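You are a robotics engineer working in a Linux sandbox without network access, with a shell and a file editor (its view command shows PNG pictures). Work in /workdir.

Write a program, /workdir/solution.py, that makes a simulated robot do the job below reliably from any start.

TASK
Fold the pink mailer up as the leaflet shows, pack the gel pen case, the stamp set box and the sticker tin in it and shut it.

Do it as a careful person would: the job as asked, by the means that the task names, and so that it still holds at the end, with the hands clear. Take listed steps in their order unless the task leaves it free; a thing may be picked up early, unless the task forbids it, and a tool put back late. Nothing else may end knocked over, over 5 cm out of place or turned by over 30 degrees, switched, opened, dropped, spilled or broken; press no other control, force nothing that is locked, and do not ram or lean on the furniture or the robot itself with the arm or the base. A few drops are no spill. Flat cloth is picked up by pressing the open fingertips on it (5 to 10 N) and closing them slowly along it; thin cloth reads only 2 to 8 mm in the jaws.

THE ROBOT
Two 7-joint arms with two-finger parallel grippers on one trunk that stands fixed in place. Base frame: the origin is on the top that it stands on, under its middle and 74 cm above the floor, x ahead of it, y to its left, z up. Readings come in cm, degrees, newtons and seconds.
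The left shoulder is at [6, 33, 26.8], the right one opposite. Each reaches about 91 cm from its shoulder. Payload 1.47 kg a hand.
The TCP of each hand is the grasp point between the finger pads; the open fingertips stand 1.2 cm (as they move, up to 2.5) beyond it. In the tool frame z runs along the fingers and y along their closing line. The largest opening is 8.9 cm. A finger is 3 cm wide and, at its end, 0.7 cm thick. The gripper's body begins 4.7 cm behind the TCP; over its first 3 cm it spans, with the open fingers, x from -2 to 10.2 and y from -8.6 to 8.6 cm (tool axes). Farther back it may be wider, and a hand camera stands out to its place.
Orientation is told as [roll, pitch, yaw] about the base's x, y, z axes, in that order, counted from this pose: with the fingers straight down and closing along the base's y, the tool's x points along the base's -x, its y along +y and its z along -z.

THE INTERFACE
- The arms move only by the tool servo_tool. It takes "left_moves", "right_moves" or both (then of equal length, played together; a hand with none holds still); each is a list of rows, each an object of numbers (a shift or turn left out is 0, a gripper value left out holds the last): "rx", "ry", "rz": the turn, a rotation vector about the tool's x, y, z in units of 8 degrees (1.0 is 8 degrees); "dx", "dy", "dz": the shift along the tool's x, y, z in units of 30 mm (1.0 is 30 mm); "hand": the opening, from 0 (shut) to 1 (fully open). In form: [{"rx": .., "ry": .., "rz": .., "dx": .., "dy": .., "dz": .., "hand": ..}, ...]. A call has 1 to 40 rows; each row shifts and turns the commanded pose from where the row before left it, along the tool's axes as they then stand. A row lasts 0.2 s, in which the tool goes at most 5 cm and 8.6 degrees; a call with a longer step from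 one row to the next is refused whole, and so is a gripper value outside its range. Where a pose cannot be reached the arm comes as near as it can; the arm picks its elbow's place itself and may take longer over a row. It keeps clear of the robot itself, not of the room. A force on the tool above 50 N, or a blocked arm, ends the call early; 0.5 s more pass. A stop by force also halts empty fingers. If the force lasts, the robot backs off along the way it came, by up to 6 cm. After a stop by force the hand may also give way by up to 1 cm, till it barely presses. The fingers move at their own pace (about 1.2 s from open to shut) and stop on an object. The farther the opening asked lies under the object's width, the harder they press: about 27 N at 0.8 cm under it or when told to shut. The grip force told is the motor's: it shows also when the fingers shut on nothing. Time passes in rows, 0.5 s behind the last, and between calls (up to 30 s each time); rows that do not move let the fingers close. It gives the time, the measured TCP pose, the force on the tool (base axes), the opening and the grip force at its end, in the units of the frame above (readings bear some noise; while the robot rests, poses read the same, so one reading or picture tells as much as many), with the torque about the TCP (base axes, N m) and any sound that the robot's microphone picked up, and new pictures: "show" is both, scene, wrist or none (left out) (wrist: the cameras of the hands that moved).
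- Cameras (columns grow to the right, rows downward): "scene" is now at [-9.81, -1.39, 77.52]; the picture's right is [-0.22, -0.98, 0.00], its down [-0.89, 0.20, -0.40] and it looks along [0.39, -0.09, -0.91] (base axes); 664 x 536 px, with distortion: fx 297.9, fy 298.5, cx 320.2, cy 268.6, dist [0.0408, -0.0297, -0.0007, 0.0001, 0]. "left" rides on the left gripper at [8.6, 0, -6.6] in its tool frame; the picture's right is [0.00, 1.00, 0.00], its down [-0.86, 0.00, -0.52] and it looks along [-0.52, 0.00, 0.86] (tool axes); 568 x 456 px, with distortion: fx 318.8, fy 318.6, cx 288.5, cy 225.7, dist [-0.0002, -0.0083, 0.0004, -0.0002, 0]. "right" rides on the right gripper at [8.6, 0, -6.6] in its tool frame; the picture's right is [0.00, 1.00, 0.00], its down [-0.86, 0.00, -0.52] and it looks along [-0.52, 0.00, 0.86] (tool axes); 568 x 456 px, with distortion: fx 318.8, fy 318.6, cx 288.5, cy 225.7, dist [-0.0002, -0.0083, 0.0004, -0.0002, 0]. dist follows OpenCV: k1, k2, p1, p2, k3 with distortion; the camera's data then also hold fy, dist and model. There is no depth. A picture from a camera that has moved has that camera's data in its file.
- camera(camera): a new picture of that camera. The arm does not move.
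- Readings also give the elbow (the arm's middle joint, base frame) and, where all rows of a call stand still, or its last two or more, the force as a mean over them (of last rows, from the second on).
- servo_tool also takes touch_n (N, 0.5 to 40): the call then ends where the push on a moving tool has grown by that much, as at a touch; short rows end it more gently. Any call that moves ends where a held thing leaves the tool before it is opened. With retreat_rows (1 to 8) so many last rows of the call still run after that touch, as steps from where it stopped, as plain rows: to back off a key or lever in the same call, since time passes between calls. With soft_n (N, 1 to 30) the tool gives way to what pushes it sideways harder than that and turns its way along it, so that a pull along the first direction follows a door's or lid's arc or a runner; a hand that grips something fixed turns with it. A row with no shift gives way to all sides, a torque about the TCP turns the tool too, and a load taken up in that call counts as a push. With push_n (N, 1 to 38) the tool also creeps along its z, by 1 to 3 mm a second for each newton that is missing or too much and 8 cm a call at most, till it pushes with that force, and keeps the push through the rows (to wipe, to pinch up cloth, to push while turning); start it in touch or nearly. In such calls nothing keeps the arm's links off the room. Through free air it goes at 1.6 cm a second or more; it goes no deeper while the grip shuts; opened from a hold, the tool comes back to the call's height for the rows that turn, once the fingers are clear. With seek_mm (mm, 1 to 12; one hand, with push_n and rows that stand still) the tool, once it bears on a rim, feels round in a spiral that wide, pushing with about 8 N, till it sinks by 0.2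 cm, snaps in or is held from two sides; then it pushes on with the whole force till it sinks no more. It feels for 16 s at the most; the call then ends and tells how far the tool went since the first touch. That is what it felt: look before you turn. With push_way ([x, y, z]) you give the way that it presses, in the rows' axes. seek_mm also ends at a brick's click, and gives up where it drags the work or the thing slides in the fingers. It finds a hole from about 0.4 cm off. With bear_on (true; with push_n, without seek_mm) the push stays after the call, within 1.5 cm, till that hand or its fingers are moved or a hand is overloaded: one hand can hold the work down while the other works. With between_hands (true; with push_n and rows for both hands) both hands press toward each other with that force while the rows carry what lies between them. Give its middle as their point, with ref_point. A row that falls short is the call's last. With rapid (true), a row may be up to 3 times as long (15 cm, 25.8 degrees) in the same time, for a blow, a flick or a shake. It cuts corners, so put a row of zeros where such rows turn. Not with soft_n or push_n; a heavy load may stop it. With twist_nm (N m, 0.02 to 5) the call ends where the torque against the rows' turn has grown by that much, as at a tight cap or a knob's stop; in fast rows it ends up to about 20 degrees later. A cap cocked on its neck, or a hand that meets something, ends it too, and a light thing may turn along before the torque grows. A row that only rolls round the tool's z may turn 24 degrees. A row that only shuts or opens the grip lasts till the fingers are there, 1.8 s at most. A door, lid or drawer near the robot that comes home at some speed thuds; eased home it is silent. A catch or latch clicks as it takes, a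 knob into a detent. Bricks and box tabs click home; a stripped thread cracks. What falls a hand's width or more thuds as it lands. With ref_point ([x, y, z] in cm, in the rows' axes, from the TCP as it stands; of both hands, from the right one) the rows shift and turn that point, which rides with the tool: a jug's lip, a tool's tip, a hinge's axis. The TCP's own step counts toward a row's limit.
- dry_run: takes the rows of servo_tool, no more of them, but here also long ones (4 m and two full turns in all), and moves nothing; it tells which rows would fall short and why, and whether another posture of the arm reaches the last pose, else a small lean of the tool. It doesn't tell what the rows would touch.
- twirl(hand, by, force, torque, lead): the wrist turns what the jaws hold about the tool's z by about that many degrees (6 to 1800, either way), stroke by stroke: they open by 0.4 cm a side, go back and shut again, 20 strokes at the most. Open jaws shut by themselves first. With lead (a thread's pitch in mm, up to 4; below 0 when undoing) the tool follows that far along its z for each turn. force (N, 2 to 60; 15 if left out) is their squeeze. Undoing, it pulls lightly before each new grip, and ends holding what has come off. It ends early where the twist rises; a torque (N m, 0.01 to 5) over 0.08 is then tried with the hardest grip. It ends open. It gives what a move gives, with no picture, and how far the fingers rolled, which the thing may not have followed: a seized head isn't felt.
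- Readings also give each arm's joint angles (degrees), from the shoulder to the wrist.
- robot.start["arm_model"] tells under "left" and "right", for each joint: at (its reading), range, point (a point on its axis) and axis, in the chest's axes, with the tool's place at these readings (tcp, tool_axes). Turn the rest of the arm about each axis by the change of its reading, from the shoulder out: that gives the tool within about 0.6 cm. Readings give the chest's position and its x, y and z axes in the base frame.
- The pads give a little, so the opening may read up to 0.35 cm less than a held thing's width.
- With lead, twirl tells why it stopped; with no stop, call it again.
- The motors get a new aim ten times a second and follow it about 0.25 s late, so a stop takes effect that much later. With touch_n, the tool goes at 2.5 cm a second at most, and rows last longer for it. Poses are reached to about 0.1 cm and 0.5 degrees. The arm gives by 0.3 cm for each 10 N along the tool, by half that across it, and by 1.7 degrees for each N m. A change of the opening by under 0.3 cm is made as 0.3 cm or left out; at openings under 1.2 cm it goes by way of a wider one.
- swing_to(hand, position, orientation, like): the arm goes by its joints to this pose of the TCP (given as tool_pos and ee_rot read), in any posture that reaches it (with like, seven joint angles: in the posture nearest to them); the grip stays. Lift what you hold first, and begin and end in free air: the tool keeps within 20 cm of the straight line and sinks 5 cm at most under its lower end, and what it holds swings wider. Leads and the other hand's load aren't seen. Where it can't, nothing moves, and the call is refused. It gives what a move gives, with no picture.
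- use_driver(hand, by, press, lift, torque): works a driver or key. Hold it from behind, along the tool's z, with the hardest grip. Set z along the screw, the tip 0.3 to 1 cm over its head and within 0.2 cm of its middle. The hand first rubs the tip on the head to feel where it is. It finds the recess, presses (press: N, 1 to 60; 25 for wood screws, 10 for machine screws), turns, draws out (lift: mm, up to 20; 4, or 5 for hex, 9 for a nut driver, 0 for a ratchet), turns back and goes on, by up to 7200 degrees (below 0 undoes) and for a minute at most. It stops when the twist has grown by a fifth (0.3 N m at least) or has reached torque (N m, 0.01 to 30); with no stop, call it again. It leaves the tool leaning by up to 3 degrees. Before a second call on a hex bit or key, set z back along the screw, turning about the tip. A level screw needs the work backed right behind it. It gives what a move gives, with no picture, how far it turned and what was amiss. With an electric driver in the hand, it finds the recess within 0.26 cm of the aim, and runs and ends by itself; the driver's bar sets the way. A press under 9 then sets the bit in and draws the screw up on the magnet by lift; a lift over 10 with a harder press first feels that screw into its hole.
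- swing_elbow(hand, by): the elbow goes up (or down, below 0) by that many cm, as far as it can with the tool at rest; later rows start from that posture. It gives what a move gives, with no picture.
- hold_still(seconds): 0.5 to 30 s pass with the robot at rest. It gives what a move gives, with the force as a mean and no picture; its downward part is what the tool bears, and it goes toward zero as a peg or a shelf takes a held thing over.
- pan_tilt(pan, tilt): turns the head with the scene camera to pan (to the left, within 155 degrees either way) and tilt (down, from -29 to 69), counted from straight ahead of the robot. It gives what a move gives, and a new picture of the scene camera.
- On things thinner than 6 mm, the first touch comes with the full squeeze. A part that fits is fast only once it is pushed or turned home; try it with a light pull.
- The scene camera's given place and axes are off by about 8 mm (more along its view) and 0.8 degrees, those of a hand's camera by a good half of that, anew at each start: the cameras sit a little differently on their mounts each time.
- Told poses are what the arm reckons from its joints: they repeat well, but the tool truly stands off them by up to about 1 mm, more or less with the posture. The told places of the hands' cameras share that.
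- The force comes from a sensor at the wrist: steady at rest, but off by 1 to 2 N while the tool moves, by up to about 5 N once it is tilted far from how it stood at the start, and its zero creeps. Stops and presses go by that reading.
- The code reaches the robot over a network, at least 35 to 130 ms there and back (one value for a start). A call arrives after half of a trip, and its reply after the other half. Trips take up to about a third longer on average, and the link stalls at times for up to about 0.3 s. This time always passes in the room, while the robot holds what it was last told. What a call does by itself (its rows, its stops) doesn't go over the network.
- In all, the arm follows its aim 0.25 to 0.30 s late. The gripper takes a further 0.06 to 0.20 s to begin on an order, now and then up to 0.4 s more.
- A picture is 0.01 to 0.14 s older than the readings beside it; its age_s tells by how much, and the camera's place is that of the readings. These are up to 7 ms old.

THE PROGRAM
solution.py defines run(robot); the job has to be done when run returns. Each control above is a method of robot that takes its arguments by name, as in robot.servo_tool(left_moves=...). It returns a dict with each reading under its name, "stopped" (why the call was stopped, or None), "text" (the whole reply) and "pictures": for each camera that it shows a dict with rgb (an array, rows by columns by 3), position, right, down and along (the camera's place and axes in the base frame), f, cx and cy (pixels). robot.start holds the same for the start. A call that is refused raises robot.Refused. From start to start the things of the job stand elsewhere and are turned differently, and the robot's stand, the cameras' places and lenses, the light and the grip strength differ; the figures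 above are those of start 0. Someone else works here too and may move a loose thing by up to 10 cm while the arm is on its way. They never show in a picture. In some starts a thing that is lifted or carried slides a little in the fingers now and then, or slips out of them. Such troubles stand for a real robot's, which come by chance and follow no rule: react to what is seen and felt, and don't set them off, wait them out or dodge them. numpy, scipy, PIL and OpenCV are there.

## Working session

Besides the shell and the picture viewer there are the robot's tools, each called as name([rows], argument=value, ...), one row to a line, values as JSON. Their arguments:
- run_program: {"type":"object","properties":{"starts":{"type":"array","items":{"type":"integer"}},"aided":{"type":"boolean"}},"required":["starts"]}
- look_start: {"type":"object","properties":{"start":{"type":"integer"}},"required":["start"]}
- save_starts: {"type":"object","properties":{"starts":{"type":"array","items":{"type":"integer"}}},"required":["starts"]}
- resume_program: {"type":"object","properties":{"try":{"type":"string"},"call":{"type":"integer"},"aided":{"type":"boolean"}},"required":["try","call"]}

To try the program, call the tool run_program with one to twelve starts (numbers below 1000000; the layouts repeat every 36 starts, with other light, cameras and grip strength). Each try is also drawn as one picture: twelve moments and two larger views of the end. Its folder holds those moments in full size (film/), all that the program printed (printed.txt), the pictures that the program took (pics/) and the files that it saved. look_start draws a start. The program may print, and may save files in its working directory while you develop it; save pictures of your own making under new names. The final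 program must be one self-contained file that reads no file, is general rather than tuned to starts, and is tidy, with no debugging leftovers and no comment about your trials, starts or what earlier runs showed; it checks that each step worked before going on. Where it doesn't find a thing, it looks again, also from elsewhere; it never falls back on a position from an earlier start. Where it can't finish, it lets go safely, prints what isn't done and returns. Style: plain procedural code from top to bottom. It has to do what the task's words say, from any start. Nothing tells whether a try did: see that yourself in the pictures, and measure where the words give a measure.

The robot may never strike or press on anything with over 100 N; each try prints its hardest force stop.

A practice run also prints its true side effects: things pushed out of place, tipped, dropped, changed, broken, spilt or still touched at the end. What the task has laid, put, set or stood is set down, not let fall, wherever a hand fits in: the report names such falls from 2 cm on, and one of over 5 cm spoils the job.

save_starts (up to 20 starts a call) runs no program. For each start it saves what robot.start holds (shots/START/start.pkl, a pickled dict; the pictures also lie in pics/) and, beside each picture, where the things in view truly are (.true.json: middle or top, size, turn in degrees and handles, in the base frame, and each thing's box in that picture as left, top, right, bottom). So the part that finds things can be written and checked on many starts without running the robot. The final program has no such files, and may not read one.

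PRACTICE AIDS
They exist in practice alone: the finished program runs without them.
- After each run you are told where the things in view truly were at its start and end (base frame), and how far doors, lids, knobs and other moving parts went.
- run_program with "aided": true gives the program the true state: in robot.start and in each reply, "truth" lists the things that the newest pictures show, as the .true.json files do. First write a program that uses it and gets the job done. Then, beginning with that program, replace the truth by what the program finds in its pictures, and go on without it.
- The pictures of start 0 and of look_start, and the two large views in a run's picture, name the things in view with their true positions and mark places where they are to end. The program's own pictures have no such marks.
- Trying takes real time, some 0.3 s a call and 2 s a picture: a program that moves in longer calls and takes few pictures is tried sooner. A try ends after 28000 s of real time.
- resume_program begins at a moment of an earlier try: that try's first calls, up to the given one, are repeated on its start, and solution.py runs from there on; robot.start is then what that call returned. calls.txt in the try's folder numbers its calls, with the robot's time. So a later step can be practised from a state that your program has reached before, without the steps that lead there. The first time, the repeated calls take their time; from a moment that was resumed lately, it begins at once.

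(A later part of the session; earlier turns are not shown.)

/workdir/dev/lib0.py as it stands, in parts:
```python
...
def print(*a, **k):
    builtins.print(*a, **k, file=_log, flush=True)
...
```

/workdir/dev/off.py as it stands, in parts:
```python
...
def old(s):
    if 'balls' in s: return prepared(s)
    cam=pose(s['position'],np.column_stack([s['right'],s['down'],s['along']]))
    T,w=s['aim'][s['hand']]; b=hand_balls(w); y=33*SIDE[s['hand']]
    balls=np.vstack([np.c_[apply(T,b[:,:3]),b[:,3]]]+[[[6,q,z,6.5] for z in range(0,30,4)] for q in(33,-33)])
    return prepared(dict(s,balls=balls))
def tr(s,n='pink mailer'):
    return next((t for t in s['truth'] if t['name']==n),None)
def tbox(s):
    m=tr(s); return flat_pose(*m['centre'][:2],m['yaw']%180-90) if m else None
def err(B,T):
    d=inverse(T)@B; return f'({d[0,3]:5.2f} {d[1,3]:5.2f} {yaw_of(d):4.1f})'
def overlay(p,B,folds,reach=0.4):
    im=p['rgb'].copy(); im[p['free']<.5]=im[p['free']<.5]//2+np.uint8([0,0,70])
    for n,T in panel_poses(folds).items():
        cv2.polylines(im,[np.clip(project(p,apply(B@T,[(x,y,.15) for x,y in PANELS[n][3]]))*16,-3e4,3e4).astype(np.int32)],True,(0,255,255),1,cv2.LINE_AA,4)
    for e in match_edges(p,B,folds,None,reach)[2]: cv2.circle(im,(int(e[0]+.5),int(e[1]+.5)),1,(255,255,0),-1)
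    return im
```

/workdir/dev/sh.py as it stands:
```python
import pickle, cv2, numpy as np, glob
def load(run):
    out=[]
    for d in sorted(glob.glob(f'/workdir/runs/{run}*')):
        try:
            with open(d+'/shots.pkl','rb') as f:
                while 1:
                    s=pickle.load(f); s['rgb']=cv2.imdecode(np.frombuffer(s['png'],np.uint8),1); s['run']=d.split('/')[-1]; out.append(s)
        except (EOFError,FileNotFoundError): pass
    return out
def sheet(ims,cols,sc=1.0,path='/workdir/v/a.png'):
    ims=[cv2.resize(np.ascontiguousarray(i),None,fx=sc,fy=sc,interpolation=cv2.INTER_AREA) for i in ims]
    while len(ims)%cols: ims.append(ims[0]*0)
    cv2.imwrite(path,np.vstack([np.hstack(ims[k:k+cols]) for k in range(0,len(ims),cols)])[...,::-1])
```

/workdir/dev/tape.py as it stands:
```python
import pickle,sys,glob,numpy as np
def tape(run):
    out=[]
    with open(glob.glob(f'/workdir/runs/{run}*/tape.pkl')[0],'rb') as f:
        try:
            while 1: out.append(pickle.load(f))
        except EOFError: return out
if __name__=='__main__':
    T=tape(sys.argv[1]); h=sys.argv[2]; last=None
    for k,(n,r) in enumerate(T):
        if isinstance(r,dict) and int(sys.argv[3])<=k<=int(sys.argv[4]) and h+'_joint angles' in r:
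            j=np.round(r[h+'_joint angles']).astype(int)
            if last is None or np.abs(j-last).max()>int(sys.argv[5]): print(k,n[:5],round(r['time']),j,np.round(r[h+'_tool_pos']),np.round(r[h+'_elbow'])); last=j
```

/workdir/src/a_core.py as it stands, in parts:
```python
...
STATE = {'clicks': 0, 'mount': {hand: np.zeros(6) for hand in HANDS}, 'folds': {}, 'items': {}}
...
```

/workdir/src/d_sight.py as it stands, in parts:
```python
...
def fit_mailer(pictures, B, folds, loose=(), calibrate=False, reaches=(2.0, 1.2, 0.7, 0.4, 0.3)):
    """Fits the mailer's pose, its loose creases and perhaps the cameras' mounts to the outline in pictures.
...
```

```bash
cd /workdir; cat runs/053*/log.txt | cut -c1-170
```

```text
--- live 64 135.1 135.2
[135s c64] look l ok 0.88 moved(-0.0 0.1 -0) back=79 | true (-0.1 0.0 z0.2 y1 t0) back=78
[135s c64] == take_ears left
[152s c66]   L(6.0 16.9 21.89 w0.0 F 0 -0 0) R(6.2 -3.5 2.97 w0.3 F 0 -0 1) (-0.1 0.1 z0.2 y-0 t0) back=76.3 front=79.0
[154s c68]   L(0.1 9.0 9.96 w4.0 F 0 1 0) R(6.2 -3.5 3.00 w0.3 F 1 -0 1) (-0.1 0.0 z0.2 y-0 t0) back=76.3 front=79.0
[155s c70]   L(0.1 9.0 1.89 w4.0 F 0 -0 1) R(6.2 -3.5 3.00 w0.3 F 1 -0 1) (-0.1 0.1 z0.2 y-0 t0) back=76.3 front=79.0
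[157s c72]   L(0.0 9.1 1.91 w1.0 F 0 0 0) R(6.2 -3.5 2.99 w0.3 F 1 -0 1) (-0.1 0.1 z0.2 y-0 t0) back=76.3 front=79.0
[161s c76]   L(0.1 9.1 1.93 w0.3 F 0 0 0) R(6.2 -3.5 10.93 w3.0 F 1 -0 -0) (-0.1 -0.1 z0.2 y-0 t0) back=76.1 front=79.0
[162s c78]   L(0.1 9.0 1.85 w0.3 F -2 2 7) R(6.3 -3.5 10.91 w3.0 F 1 -1 0) (-0.1 -0.2 z0.2 y-0 t0) back=76.2 front=79.0
[163s c80]   L(0.1 8.8 1.78 w0.4 F -5 2 15) R(6.3 -3.5 10.92 w3.0 F 1 -1 0) (-0.1 -0.2 z0.2 y-0 t0) back=76.8 front=79.5
[164s c82]   L(0.2 8.9 1.14 w0.3 F -3 2 13) R(6.3 -3.5 10.92 w3.0 F 1 -0 0) (-0.1 -0.2 z0.2 y-0 t0) back=84.3 front=86.3
[166s c83]   pressed 12 -0.07
[167s c85]   L(0.2 9.0 1.09 w0.3 F 1 0 3) R(6.3 -3.5 10.91 w3.0 F 1 -0 0) (-0.1 -0.2 z0.2 y-0 t0) back=84.5 front=86.5
[171s c87] look r ok 0.92 moved(0.0 -0.3 -1) back=88 front=73 | true (-0.1 0.1 z0.2 y0 t0) front=86 back=85
[171s c87] == bend_lid_back right
[182s c92] look r ok 0.92 moved(-0.2 -0.1 -1) lid=-16 | true (-0.1 0.0 z0.2 y0 t0) front=86 lid=-10
[182s c92] == fold_ears right
[203s c99] look r ok 0.92 moved(-0.1 0.0 -0) lid=-13 | true (-0.1 0.2 z0.2 y0 t0) front=86 lid=-9
[203s c99] == roll_side right
[205s c101]   L(0.1 9.4 1.07 w0.3 F -0 2 6) R(0.6 -25.9 10.99 w0.0 F 3 -0 0) (-0.1 0.2 z0.2 y0 t0) back=84.5 front=86.4 lid=-9
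[206s c103]   L(-0.0 9.5 2.44 w0.3 F 0 0 -0) R(0.6 -25.9 10.97 w0.0 F 3 -0 1) (0.0 0.3 z2.7 y1 t7) back=84.5 front=86.3 lid=-9
[208s c105]   L(0.0 9.5 2.46 w0.3 F 0 0 -0) R(0.5 -25.0 2.82 w0.0 F 3 -0 1) (0.0 0.3 z2.7 y1 t7) back=84.5 front=86.3
[209s c107]   L(0.0 9.5 2.45 w0.3 F 0 1 -0) R(0.5 -21.6 2.83 w0.0 F 3 -1 1) (0.1 0.3 z2.8 y1 t8) back=84.5 front=86.3
[211s c109]   L(0.1 9.3 1.07 w0.3 F 1 1 2) R(0.5 -21.7 2.80 w0.0 F 3 -1 0) (0.1 0.1 z0.3 y1 t1) back=84.5 front=86.3 ri=7 ro=15 rt=8
[212s c111]   L(0.0 9.3 1.07 w0.3 F 1 1 3) R(0.5 -21.2 4.84 w1.0 F 2 -1 -0) (0.1 0.1 z0.3 y1 t1) back=84.5 front=86.3 ri=8 ro=24 rt=8
[213s c113]   L(0.0 9.3 1.07 w0.3 F 1 1 3) R(0.5 -19.9 7.18 w2.0 F 3 -1 0) (0.1 0.1 z0.2 y2 t1) back=84.5 front=86.3 ri=7 ro=38 rt=8
[214s c115]   L(-0.0 9.3 1.07 w0.3 F 1 1 3) R(0.5 -17.8 9.02 w3.0 F 3 -1 0) (0.1 0.1 z0.2 y2 t0) back=84.5 front=86.3 ri=6 ro=54 rt=7
[216s c117]   L(-0.0 9.3 1.07 w0.3 F 1 1 3) R(0.4 -15.4 10.13 w3.9 F 3 -1 0) (0.1 0.1 z0.2 y2 t0) back=84.5 front=86.3 ri=6 ro=67 rt=6
[216s c119]   L(-0.0 9.3 1.07 w0.3 F 1 1 2) R(0.4 -12.6 10.53 w5.0 F 3 -1 1) (0.1 0.1 z0.2 y2 t0) front=86.3 ri=5 ro=82 rt=6
[218s c121]   L(-0.0 9.3 1.06 w0.3 F -1 1 4) R(0.4 -11.0 9.36 w5.0 F 3 -1 1) (0.0 0.1 z0.2 y1 t0) front=86.3 ri=6 ro=90 rt=7
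[219s c123]   L(-0.0 9.3 1.06 w0.3 F -1 2 5) R(0.5 -9.5 8.81 w4.8 F 2 -2 2) (0.0 0.1 z0.2 y1 t0) front=86.3 ri=14 ro=90 rt=25
[220s c125]   L(-0.0 9.3 1.06 w0.3 F -2 1 5) R(0.6 -8.8 8.13 w4.8 F 2 -2 2) (0.0 0.1 z0.2 y1 t0) front=86.3 ri=14 ro=90 rt=46
[222s c127]   L(-0.0 9.3 1.06 w0.3 F -1 1 5) R(0.6 -8.7 6.65 w4.5 F 1 0 2) (0.0 0.1 z0.2 y1 t0) front=86.3 ri=11 ro=88 rt=83
[222s c129]   L(-0.0 9.3 1.06 w0.3 F -2 1 4) R(0.6 -8.7 5.93 w4.5 F -0 -0 4) (0.0 0.1 z0.2 y1 t0) front=86.4 ri=28 ro=89 rt=88
[224s c131]   L(-0.0 9.3 1.06 w0.3 F -1 1 4) R(0.6 -8.4 4.26 w3.9 F 1 1 2) (0.0 0.1 z0.2 y1 t0) front=86.4 rbe=89 rfe=89 ri=46 ro=88 rt=93
[225s c133]   L(-0.0 9.3 1.06 w0.3 F -1 1 4) R(0.5 -8.2 2.31 w3.5 F 0 1 1) (0.0 0.1 z0.2 y1 t0) back=84.6 front=86.4 rfe=89 ri=61 ro=89 rt=93
[226s c135]   L(0.0 9.3 1.06 w0.3 F -0 -0 3) R(0.5 -8.2 2.27 w3.1 F -0 1 0) (0.0 0.0 z0.2 y1 t0) back=84.6 front=86.4 rfe=89 ri=63 ro=89 rt=93
[227s c137]   L(0.0 9.3 1.06 w0.3 F -1 -0 3) R(0.6 -8.4 2.27 w2.7 F -0 0 0) (0.1 0.0 z0.2 y1 t0) back=84.6 front=86.4 rfe=89 ri=67 ro=89 rt=93
[229s c139]   L(0.0 9.3 1.05 w0.3 F -1 0 3) R(0.6 -8.5 2.27 w2.5 F 0 -0 -0) (0.1 0.0 z0.2 y1 t0) back=84.6 front=86.4 rfe=89 ri=70 ro=89 rt=93
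[231s c140] stopped: stopped in row 1 (right hand): the held thing left the tool; the commanded pose is now the measured one
[232s c142]   L(0.0 9.4 1.06 w0.3 F -0 -1 0) R(0.5 -8.7 2.33 w2.2 F 1 2 -1) (0.0 0.1 z0.2 y1 t0) back=84.6 front=86.3 lfe=89 rbe=89 rfe=89 ri=81 ro=89 rt=85
[232s c143]   L(0.0 9.4 1.06 w0.3 F -0 -1 0) R(0.5 -8.7 2.33 w2.2 F 1 2 -1) (0.0 0.1 z0.2 y1 t0) back=84.6 front=86.3 lfe=89 rbe=89 rfe=89 ri=81 ro=89 rt=85
[234s c145]   L(0.0 9.3 1.06 w0.3 F 0 -2 0) R(0.5 -8.8 2.32 w2.1 F 0 3 0) (0.0 0.0 z0.2 y1 t0) back=84.6 front=86.3 lbe=89 lfe=89 rbe=89 rfe=89 ri=84 ro=89 rt=84
[235s c147]   L(0.0 9.3 1.07 w0.3 F 1 -2 -0) R(0.5 -8.9 2.36 w1.8 F 0 3 1) (0.0 -0.1 z0.2 y1 t0) back=84.5 front=86.3 lbe=89 lfe=89 rbe=89 rfe=89 ri=91 ro=89 rt=79
[236s c149]   L(0.0 9.3 1.07 w0.3 F 1 -3 0) R(0.5 -9.0 2.39 w1.7 F -1 3 3) (0.0 -0.1 z0.2 y1 t0) back=84.5 front=86.2 lbe=89 lfe=89 rbe=89 rfe=89 ri=96 ro=89 rt=76
[238s c150] stopped: stopped in row 1 (right hand): the held thing left the tool; the commanded pose is now the measured one
[239s c152]   L(0.0 9.4 1.08 w0.3 F -0 -1 1) R(0.5 -9.2 2.33 w1.0 F 0 1 0) (0.0 0.0 z0.2 y1 t0) front=86.1 lfe=89 ri=102 ro=90 rt=79
[239s c153]   L(0.0 9.4 1.08 w0.3 F -0 -1 1) R(0.5 -9.2 2.33 w1.0 F 0 1 0) (0.0 0.0 z0.2 y1 t0) front=86.1 lfe=89 ri=102 ro=90 rt=79
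[241s c156]   L(-0.0 9.3 1.08 w0.3 F 2 -1 0) R(0.5 -9.2 2.32 w1.0 F -4 -0 8) (0.0 0.1 z0.2 y1 t0) front=86.1 ri=102 ro=90 rt=79
[244s c159]   L(-0.1 9.4 1.06 w0.3 F 0 1 1) R(0.5 -9.2 9.04 w3.0 F 0 -0 -0) (0.0 0.1 z0.2 y1 t0) front=86.0 ri=100 ro=90 rt=79
[246s c161]   L(-0.0 9.4 1.06 w0.3 F -0 0 2) R(0.5 -9.2 8.75 w0.0 F 0 0 -0) (0.0 0.1 z0.2 y1 t0) front=86.0 ri=100 ro=90 rt=79
[248s c164]   L(-0.1 9.4 1.06 w0.3 F 0 1 1) R(0.4 -9.2 7.56 w0.0 F 0 -0 -0) (0.0 0.1 z0.2 y1 t0) front=86.0 ri=100 ro=90 rt=79
[249s c166]   L(-0.0 9.4 1.07 w0.3 F -1 1 2) R(0.6 -9.2 7.15 w0.0 F -2 0 6) (0.0 0.1 z0.2 y2 t0) front=86.0 ri=98 ro=90 rt=81
[250s c168]   L(-0.0 9.4 1.07 w0.3 F 1 -0 0) R(0.7 -9.2 7.07 w0.0 F -7 -0 18) (0.1 0.1 z0.2 y2 t0) front=86.1 ri=94 ro=90 rt=85
[250s c170]   L(-0.0 9.4 1.07 w0.3 F 0 0 0) R(0.7 -9.2 7.06 w0.0 F -6 0 18) (0.1 0.1 z0.2 y2 t0) front=86.1 ri=94 ro=90 rt=86
[251s c172]   L(-0.0 9.4 1.07 w0.3 F 0 1 0) R(0.7 -9.2 7.04 w0.0 F -7 0 20) (0.1 0.1 z0.2 y2 t0) front=86.1 ri=92 ro=90 rt=87
[252s c174]   L(-0.1 9.3 1.07 w0.3 F 0 0 1) R(0.5 -9.2 8.58 w0.0 F 0 0 -1) (0.0 0.1 z0.2 y2 t0) front=86.2 ri=92 ro=90 rt=88
[252s c174] side right width 0.97 clicks 2
[252s c174] == take_side right
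[264s c183] look l ok 0.85 moved(0.4 0.1 0) lid=-13 | true (-0.2 -0.1 z0.2 y0 t0) front=86 lid=-9
[264s c183] == roll_side left
[266s c185]   L(0.5 26.0 11.03 w0.0 F 0 0 0) R(0.1 -9.3 2.29 w1.0 F 0 -0 -0) (-0.2 -0.1 z0.2 y0 t0) back=87.1 front=86.3 lid=-9 ri=93
[267s c187]   L(0.5 26.0 11.02 w0.0 F 0 0 1) R(0.1 -9.7 3.74 w1.0 F 1 -0 -1) (-0.2 -0.3 z2.8 y0 t8) back=87.1 front=86.3 lid=-9 ri=93
[269s c189]   L(0.5 25.0 2.75 w0.0 F 0 0 1) R(0.1 -9.7 3.82 w1.0 F 1 -0 -1) (-0.2 -0.2 z3.0 y0 t8) back=87.1 front=86.3 ri=93
[270s c191]   L(0.5 21.6 2.74 w0.0 F 0 0 1) R(0.1 -9.7 3.82 w1.0 F 1 -0 -1) (-0.2 -0.2 z3.0 y0 t8) back=87.1 front=86.3 ri=93
[271s c193]   L(0.5 21.6 2.74 w0.0 F -0 1 0) R(0.1 -9.4 2.29 w1.0 F 1 -1 -0) (-0.1 -0.1 z0.3 y0 t1) back=87.3 front=86.4 li=8 lo=14 lt=8 ri=93
[273s c195]   L(0.4 21.2 4.83 w1.0 F -0 1 0) R(0.1 -9.4 2.29 w1.0 F 1 -1 0) (-0.1 -0.1 z0.3 y-1 t1) back=87.3 front=86.4 li=8 lo=24 lt=9 ri=93
[274s c197]   L(0.5 19.9 7.22 w2.0 F -0 1 -0) R(0.1 -9.4 2.29 w1.0 F 1 -1 0) (-0.1 -0.1 z0.3 y-1 t1) back=87.3 front=86.4 li=7 lo=37 lt=8 ri=93
[275s c199]   L(0.5 17.9 9.07 w3.0 F 0 1 0) R(0.1 -9.4 2.30 w1.0 F 1 -1 -0) (-0.1 -0.1 z0.3 y0 t1) back=87.3 front=86.4 li=6 lo=52 lt=7 ri=93
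[276s c201]   L(0.4 15.4 10.17 w4.0 F 0 1 0) R(0.1 -9.4 2.29 w1.0 F 0 -1 0) (-0.1 -0.1 z0.3 y0 t1) front=86.4 li=6 lo=67 lt=7 ri=93
[277s c203]   L(0.4 12.6 10.53 w5.0 F -0 1 0) R(0.1 -9.4 2.29 w1.0 F 1 -1 -0) (-0.1 -0.1 z0.2 y-1 t0) lbe=89 lfe=89 li=5 lo=82 lt=6 ri=93
[278s c205]   L(0.4 11.0 9.41 w5.0 F 0 1 1) R(0.1 -9.4 2.29 w1.0 F 0 -1 -1) (-0.1 -0.1 z0.2 y0 t0) li=6 lo=90 lt=7 ri=93
[280s c207]   L(0.5 9.6 8.84 w4.7 F 0 2 2) R(0.1 -9.4 2.29 w1.0 F 0 -2 -2) (-0.1 -0.1 z0.2 y-1 t0) li=14 lo=90 lt=25 ri=93
[281s c209]   L(0.5 8.8 8.08 w4.7 F -0 1 3) R(0.1 -9.4 2.29 w1.0 F 0 -1 -1) (-0.1 -0.1 z0.2 y-1 t0) li=13 lo=90 lt=48 ri=93
[282s c211]   L(0.5 8.7 6.63 w4.4 F -0 0 3) R(0.1 -9.3 2.29 w1.0 F 1 0 -1) (-0.1 -0.1 z0.2 y0 t0) li=11 lo=89 lt=83 ri=93
[283s c213]   L(0.5 8.7 5.94 w4.4 F -1 0 4) R(0.1 -9.4 2.29 w1.0 F 1 0 1) (-0.1 -0.1 z0.2 y0 t0) li=14 lo=90 lt=99 ri=93
[284s c215]   L(0.6 8.5 4.35 w3.9 F -0 -1 3) R(0.1 -9.4 2.29 w1.0 F 2 0 -1) (-0.1 -0.1 z0.2 y0 t0) li=39 lo=90 lt=98 ri=93
[285s c217]   L(0.5 8.2 2.35 w3.6 F 0 -1 2) R(0.1 -9.4 2.29 w1.0 F -0 1 -1) (-0.1 -0.1 z0.2 y0 t0) front=86.5 lfe=89 li=54 lo=89 lt=98 ri=93
[286s c219]   L(0.4 8.3 2.26 w3.1 F 0 -2 0) R(0.1 -9.3 2.30 w1.0 F 0 2 -0) (-0.1 0.0 z0.2 y0 t0) front=86.5 lfe=89 li=58 lo=89 lt=98 ri=93
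[288s c221]   L(0.5 8.4 2.25 w2.6 F 0 -1 0) R(0.1 -9.3 2.30 w1.0 F 0 1 -0) (-0.1 -0.1 z0.2 y0 t0) front=86.5 lbe=89 lfe=89 li=62 lo=89 lt=98 ri=93
[289s c223]   L(0.4 8.5 2.35 w2.3 F -1 1 2) R(0.1 -9.4 2.29 w1.0 F 0 -1 0) (-0.1 -0.1 z0.2 y0 t0) front=86.5 lbe=89 lfe=89 li=73 lo=89 lt=91 ri=93
[290s c225]   L(0.4 8.6 2.25 w2.4 F -0 -3 0) R(0.1 -9.3 2.30 w1.0 F 1 3 -0) (-0.1 0.0 z0.2 y0 t0) front=86.5 lbe=89 lfe=89 li=68 lo=89 lt=94 ri=93
[291s c227]   L(0.4 8.7 2.35 w2.2 F -0 -3 1) R(0.1 -9.3 2.30 w1.0 F 1 3 -0) (-0.1 0.0 z0.2 y0 t0) front=86.5 lbe=89 lfe=89 li=76 lo=89 lt=89 ri=93
[293s c229]   L(0.4 8.8 2.37 w2.0 F -1 -3 1) R(0.1 -9.3 2.30 w1.0 F 1 3 -0) (-0.1 0.0 z0.2 y0 t0) front=86.5 lbe=89 lfe=89 li=84 lo=89 lt=84 ri=93
[294s c231]   L(0.5 9.0 2.44 w1.6 F -1 -2 4) R(0.1 -9.3 2.30 w1.0 F 1 3 -0) (-0.1 0.0 z0.2 y0 t0) front=86.6 li=99 lo=89 lt=74 ri=93
[296s c233]   L(0.5 9.2 2.35 w1.0 F -0 -1 2) R(0.1 -9.3 2.30 w1.0 F 0 1 -0) (-0.1 -0.1 z0.2 y0 t0) front=88.4 li=100 lo=90 lt=80 ri=93
[298s c236]   L(0.5 9.2 2.33 w1.0 F -2 -0 7) R(0.1 -9.3 2.30 w1.0 F 1 0 0) (-0.1 -0.1 z0.2 y0 t0) front=88.6 li=100 lo=90 lt=80 ri=93
[301s c239]   L(0.5 9.3 9.02 w3.0 F 0 0 0) R(0.1 -9.4 2.29 w1.0 F 0 -0 0) (-0.1 -0.1 z0.2 y0 t0) li=99 lo=90 lt=80 ri=93
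[302s c241]   L(0.5 9.2 8.70 w0.0 F 0 0 0) R(0.1 -9.3 2.29 w1.0 F 0 -0 -0) (-0.1 -0.1 z0.2 y0 t0) li=99 lo=90 lt=80 ri=93
[304s c244]   L(0.5 9.2 7.62 w0.0 F 0 0 0) R(0.1 -9.3 2.29 w1.0 F 0 0 -1) (-0.1 -0.1 z0.2 y0 t0) li=99 lo=90 lt=80 ri=93
[305s c246]   L(0.5 9.1 7.15 w0.0 F -2 1 6) R(0.1 -9.4 2.30 w1.0 F 1 0 -1) (-0.1 -0.1 z0.2 y0 t0) li=99 lo=90 lt=81 ri=93
[306s c248]   L(0.6 9.0 7.11 w0.0 F -5 2 14) R(0.1 -9.4 2.29 w1.0 F 1 -0 -1) (-0.1 -0.1 z0.2 y-1 t0) li=96 lo=90 lt=84 ri=93
[307s c250]   L(0.6 9.0 7.07 w0.0 F -6 3 18) R(0.1 -9.4 2.29 w1.0 F 2 -1 -1) (-0.1 -0.1 z0.2 y-1 t0) li=92 lo=90 lt=87 ri=93
[308s c252]   L(0.6 9.0 7.04 w0.0 F -7 4 20) R(0.1 -9.4 2.29 w1.0 F 1 -1 -2) (-0.1 -0.1 z0.2 y-1 t0) li=90 lo=90 lt=90 ri=93
[309s c254]   L(0.5 9.2 8.42 w0.0 F -0 0 1) R(0.1 -9.3 2.29 w1.0 F 1 -0 -0) (-0.2 -0.1 z0.2 y0 t0) li=90 lo=90 lt=90 ri=93
[309s c254] side left width 0.97 clicks 2
[311s c256] look l ok 0.81 moved(0.0 -0.0 -0) lid=-9 | true (-0.2 -0.0 z0.2 y0 t0) front=89 lid=-9
[314s c258] == pack_item gel pen case
[314s c258] pack gel pen case right
[326s c261] item gel pen case fit 0.68 true at (0.1 0.0 z1.4 y1 t0)
[331s c264] grip 3.96
[341s c268] put 3.96 [2. 0. 1.]
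[344s c271] look r ok 0.81 moved(-2.7 -0.1 0) lid=-9 | true (1.9 0.1 z0.2 y0 t0) lid=-11 front=89
[344s c271] in box [ 2.8  0.3 89.4]
[346s c272] == pack_item stamp set box
[346s c272] pack stamp set box right
[351s c275] item stamp set box fit 0.66 true at (-0.1 -0.0 z1.5 y0 t0)
[356s c278] grip 4.81
[366s c282] put 4.81 [ 3. -1.  8.]
[370s c285] look r ok 0.74 moved(-2.2 -0.1 -1) lid=-9 | true (1.9 0.1 z0.2 y0 t0) lid=-11 front=89
[370s c285] in box [ 2.3  0.1 90.3]
[372s c286] == pack_item sticker tin
[372s c286] pack sticker tin right
[377s c289] item sticker tin fit 0.75 true at (-0.0 0.1 z1.4 y0 t0)
[382s c292] grip stopped stopped in row 1 (right hand): the held thing left the tool; the commanded pose is now the measured one
[383s c293] grip 2.16
[393s c297] put 0.0 [1. 0. 1.]
[396s c300] look r ok 0.58 moved(-0.8 -0.1 -1) lid=-2 | true (1.9 0.2 z0.2 y0 t0) lid=-11 front=89
[396s c300] in box None
[398s c301] == shut right
[408s c305] look r ok 0.65 moved(-0.1 0.1 0) lid=2 | true (2.0 0.1 z0.2 y0 t0)
[415s c308] short: right 4.1 [-31.8  -6.4  44.7 151.9  38.   29.5  74.5] ["right joints allow a turn about the tool's z of: [100.0, -250.0]"]
[415s c308] TROUBLE the right hand could not go its way
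```

```bash
cd /workdir/dev; python3 - <<'E'
from tape import *
T=tape('053')
for k in list(range(258,272))+list(range(286,298)):
    n,r=T[k]
    if isinstance(r,dict) and 'time' in r: print(k,n[:5],r['time'],r['right_tool_pos'],r['right_ee_rot'],r['right_wrist_force'],r['right_gripper_width'],r['right_gripper_force'],[l for l in r['text'].splitlines() if l.startswith('heard')])
from off import *
S=[s for s in load('053') if s['call']>250]
sheet([overlay(old(s),s['box'],s['guess']) if 'item' not in s['tag'] or k%2==0 else s['rgb'] for k,s in enumerate(S)][:8],4,0.62)
E
```

```text
258 servo 313.6 [40.59, -28.93, 12.79] [0.1, -3.7, 178.0] [0.7, 0.1, -0.3] 2.44 0.1 []
259 servo 320.6 [40.6, -28.95, 12.75] [0.1, -3.9, 178.0] [0.4, -0.2, -0.6] 2.44 0.1 []
260 servo 326.1 [21.56, 22.76, 16.1] [-0.3, 0.0, -102.0] [0.3, -0.1, -0.5] 6.21 0.2 []
262 servo 328.0 [21.29, 22.63, 3.11] [0.0, 0.1, -107.0] [0.5, 0.2, -0.2] 6.21 0.1 []
263 servo 329.4 [21.25, 22.64, 3.43] [0.0, 0.1, -107.0] [0.3, 0.0, -0.6] 4.05 0.3 []
264 servo 330.8 [21.25, 22.64, 3.44] [0.0, 0.1, -107.0] [0.2, 0.1, -0.1] 3.96 23.6 []
265 servo 331.9 [21.23, 22.64, 9.47] [0.0, 0.1, -107.0] [0.1, -0.1, -1.0] 3.96 23.4 []
266 servo 337.1 [40.95, -19.74, 29.13] [0.0, -0.1, -92.3] [0.4, 0.3, -0.8] 3.96 23.0 []
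267 servo 339.5 [40.94, -19.67, 6.12] [0.0, -0.1, -92.3] [0.2, -0.3, -0.9] 3.96 23.3 []
268 servo 340.7 [41.07, -19.66, 3.42] [-0.1, 0.1, -92.3] [1.5, 0.0, 1.3] 3.96 23.0 []
269 servo 341.9 [40.94, -19.64, 3.38] [-0.1, 0.1, -92.3] [-0.6, 0.3, 0.6] 4.71 0.0 []
270 servo 343.9 [40.97, -19.71, 19.36] [0.0, 0.1, -92.3] [0.4, 0.1, -0.5] 4.76 0.0 []
286 servo 371.7 [38.29, -19.72, 28.86] [0.1, 0.1, -92.6] [0.4, 0.1, -0.4] 5.59 0.0 []
287 servo 372.9 [38.3, -19.7, 28.83] [0.0, 0.1, -92.6] [0.3, 0.2, -0.4] 5.59 0.1 []
288 servo 376.6 [37.95, 18.0, 15.85] [-0.2, -0.2, -102.1] [0.4, 0.1, -0.2] 6.72 0.1 []
290 servo 378.6 [37.53, 18.41, 3.44] [-0.7, 0.3, -105.7] [-1.7, 1.5, 7.6] 6.92 3.1 []
291 servo 379.9 [37.81, 18.18, 3.6] [-0.1, 0.3, -105.9] [1.0, -0.4, 5.6] 4.67 6.1 []
292 servo 381.8 [37.79, 18.17, 3.51] [0.1, 0.1, -106.0] [1.0, 0.2, 2.2] 2.21 22.2 []
293 servo 383.2 [37.78, 18.15, 3.54] [0.2, 0.2, -106.1] [1.5, 1.2, 3.3] 2.16 22.7 []
294 servo 384.4 [37.67, 18.1, 9.35] [0.1, 0.1, -106.1] [0.0, -0.1, -0.6] 0.0 22.8 []
295 servo 389.0 [35.95, -19.66, 32.42] [0.2, 0.1, -93.3] [0.3, 0.2, -0.4] 0.0 22.9 []
296 servo 391.4 [35.98, -19.68, 9.35] [0.1, 0.0, -93.4] [0.3, 0.0, -0.1] 0.0 22.8 []
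297 servo 392.6 [36.01, -19.68, 6.65] [0.1, 0.1, -93.4] [1.0, 0.1, 0.6] 0.0 22.5 []
```

View /workdir/v/a.png

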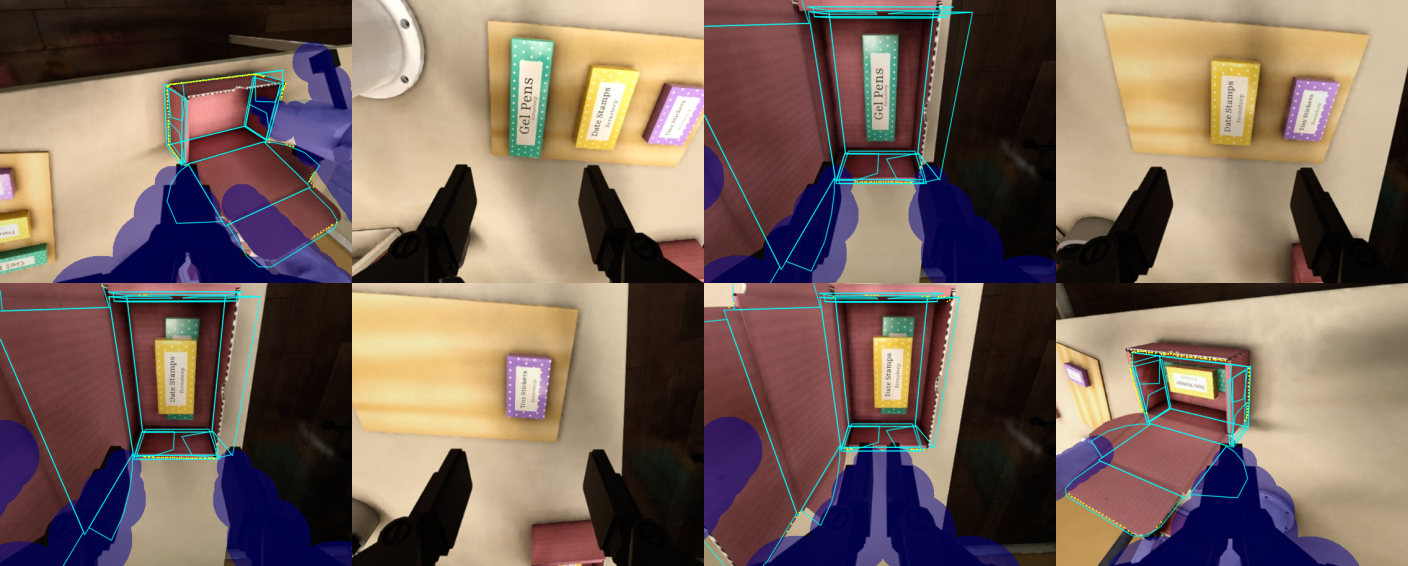

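```bash
cd /workdir/dev; python3 - <<'E'
from off import *
S=[s for s in load('053') if s['call']>250]
for s in S:
    t=tr(s,'sticker tin'); print(s['call'],s['tag'],t and t['centre'], tr(s) and tr(s)['centre'])
s=S[2]; STATE['mount']=s['mount']; p=old(s); ims=[]
for reaches in ((2.0,),(2.0,1.2,0.7,0.4,0.3)):
    B,f,_,sh=fit_mailer([p],s['box'],s['guess'],('lid',),reaches=reaches); print(err(B,tbox(s)),f['lid'],sh)
ims=[overlay(p,s['box'],s['guess'],2.0),overlay(p,B,f),np.repeat((p['pink']*400).astype(np.uint8)[...,None],3,2)]
sheet(ims,3,0.9)
E
```

```text
256 fold_tray [37.6, 18.1, 1.4] [40.5, -19.7, 0.2]
261 pack_item<g<pack<run [37.6, 18.1, 1.4] [40.5, -19.7, 0.2]
271 pack_item<g<pack<run [37.6, 18.1, 1.4] [39.9, -19.6, 0.2]
275 pack_item<g<pack<run [37.6, 18.1, 1.4] [39.9, -19.6, 0.2]
285 pack_item<g<pack<run [37.6, 18.1, 1.4] [37.7, -19.7, 0.2]
289 pack_item<g<pack<run [37.6, 18.1, 1.4] [37.7, -19.7, 0.2]
300 pack_item<g<pack<run [36.0, 18.9, 1.4] [36.9, -19.7, 0.2]
305 shut [36.0, 18.9, 1.4] [36.9, -19.7, 0.2]
( 1.37 -0.16 -1.1) -9.367568451982297 0.5
( 0.93 -0.16 -1.1) -9.404691398197425 0.4642857142857143
```

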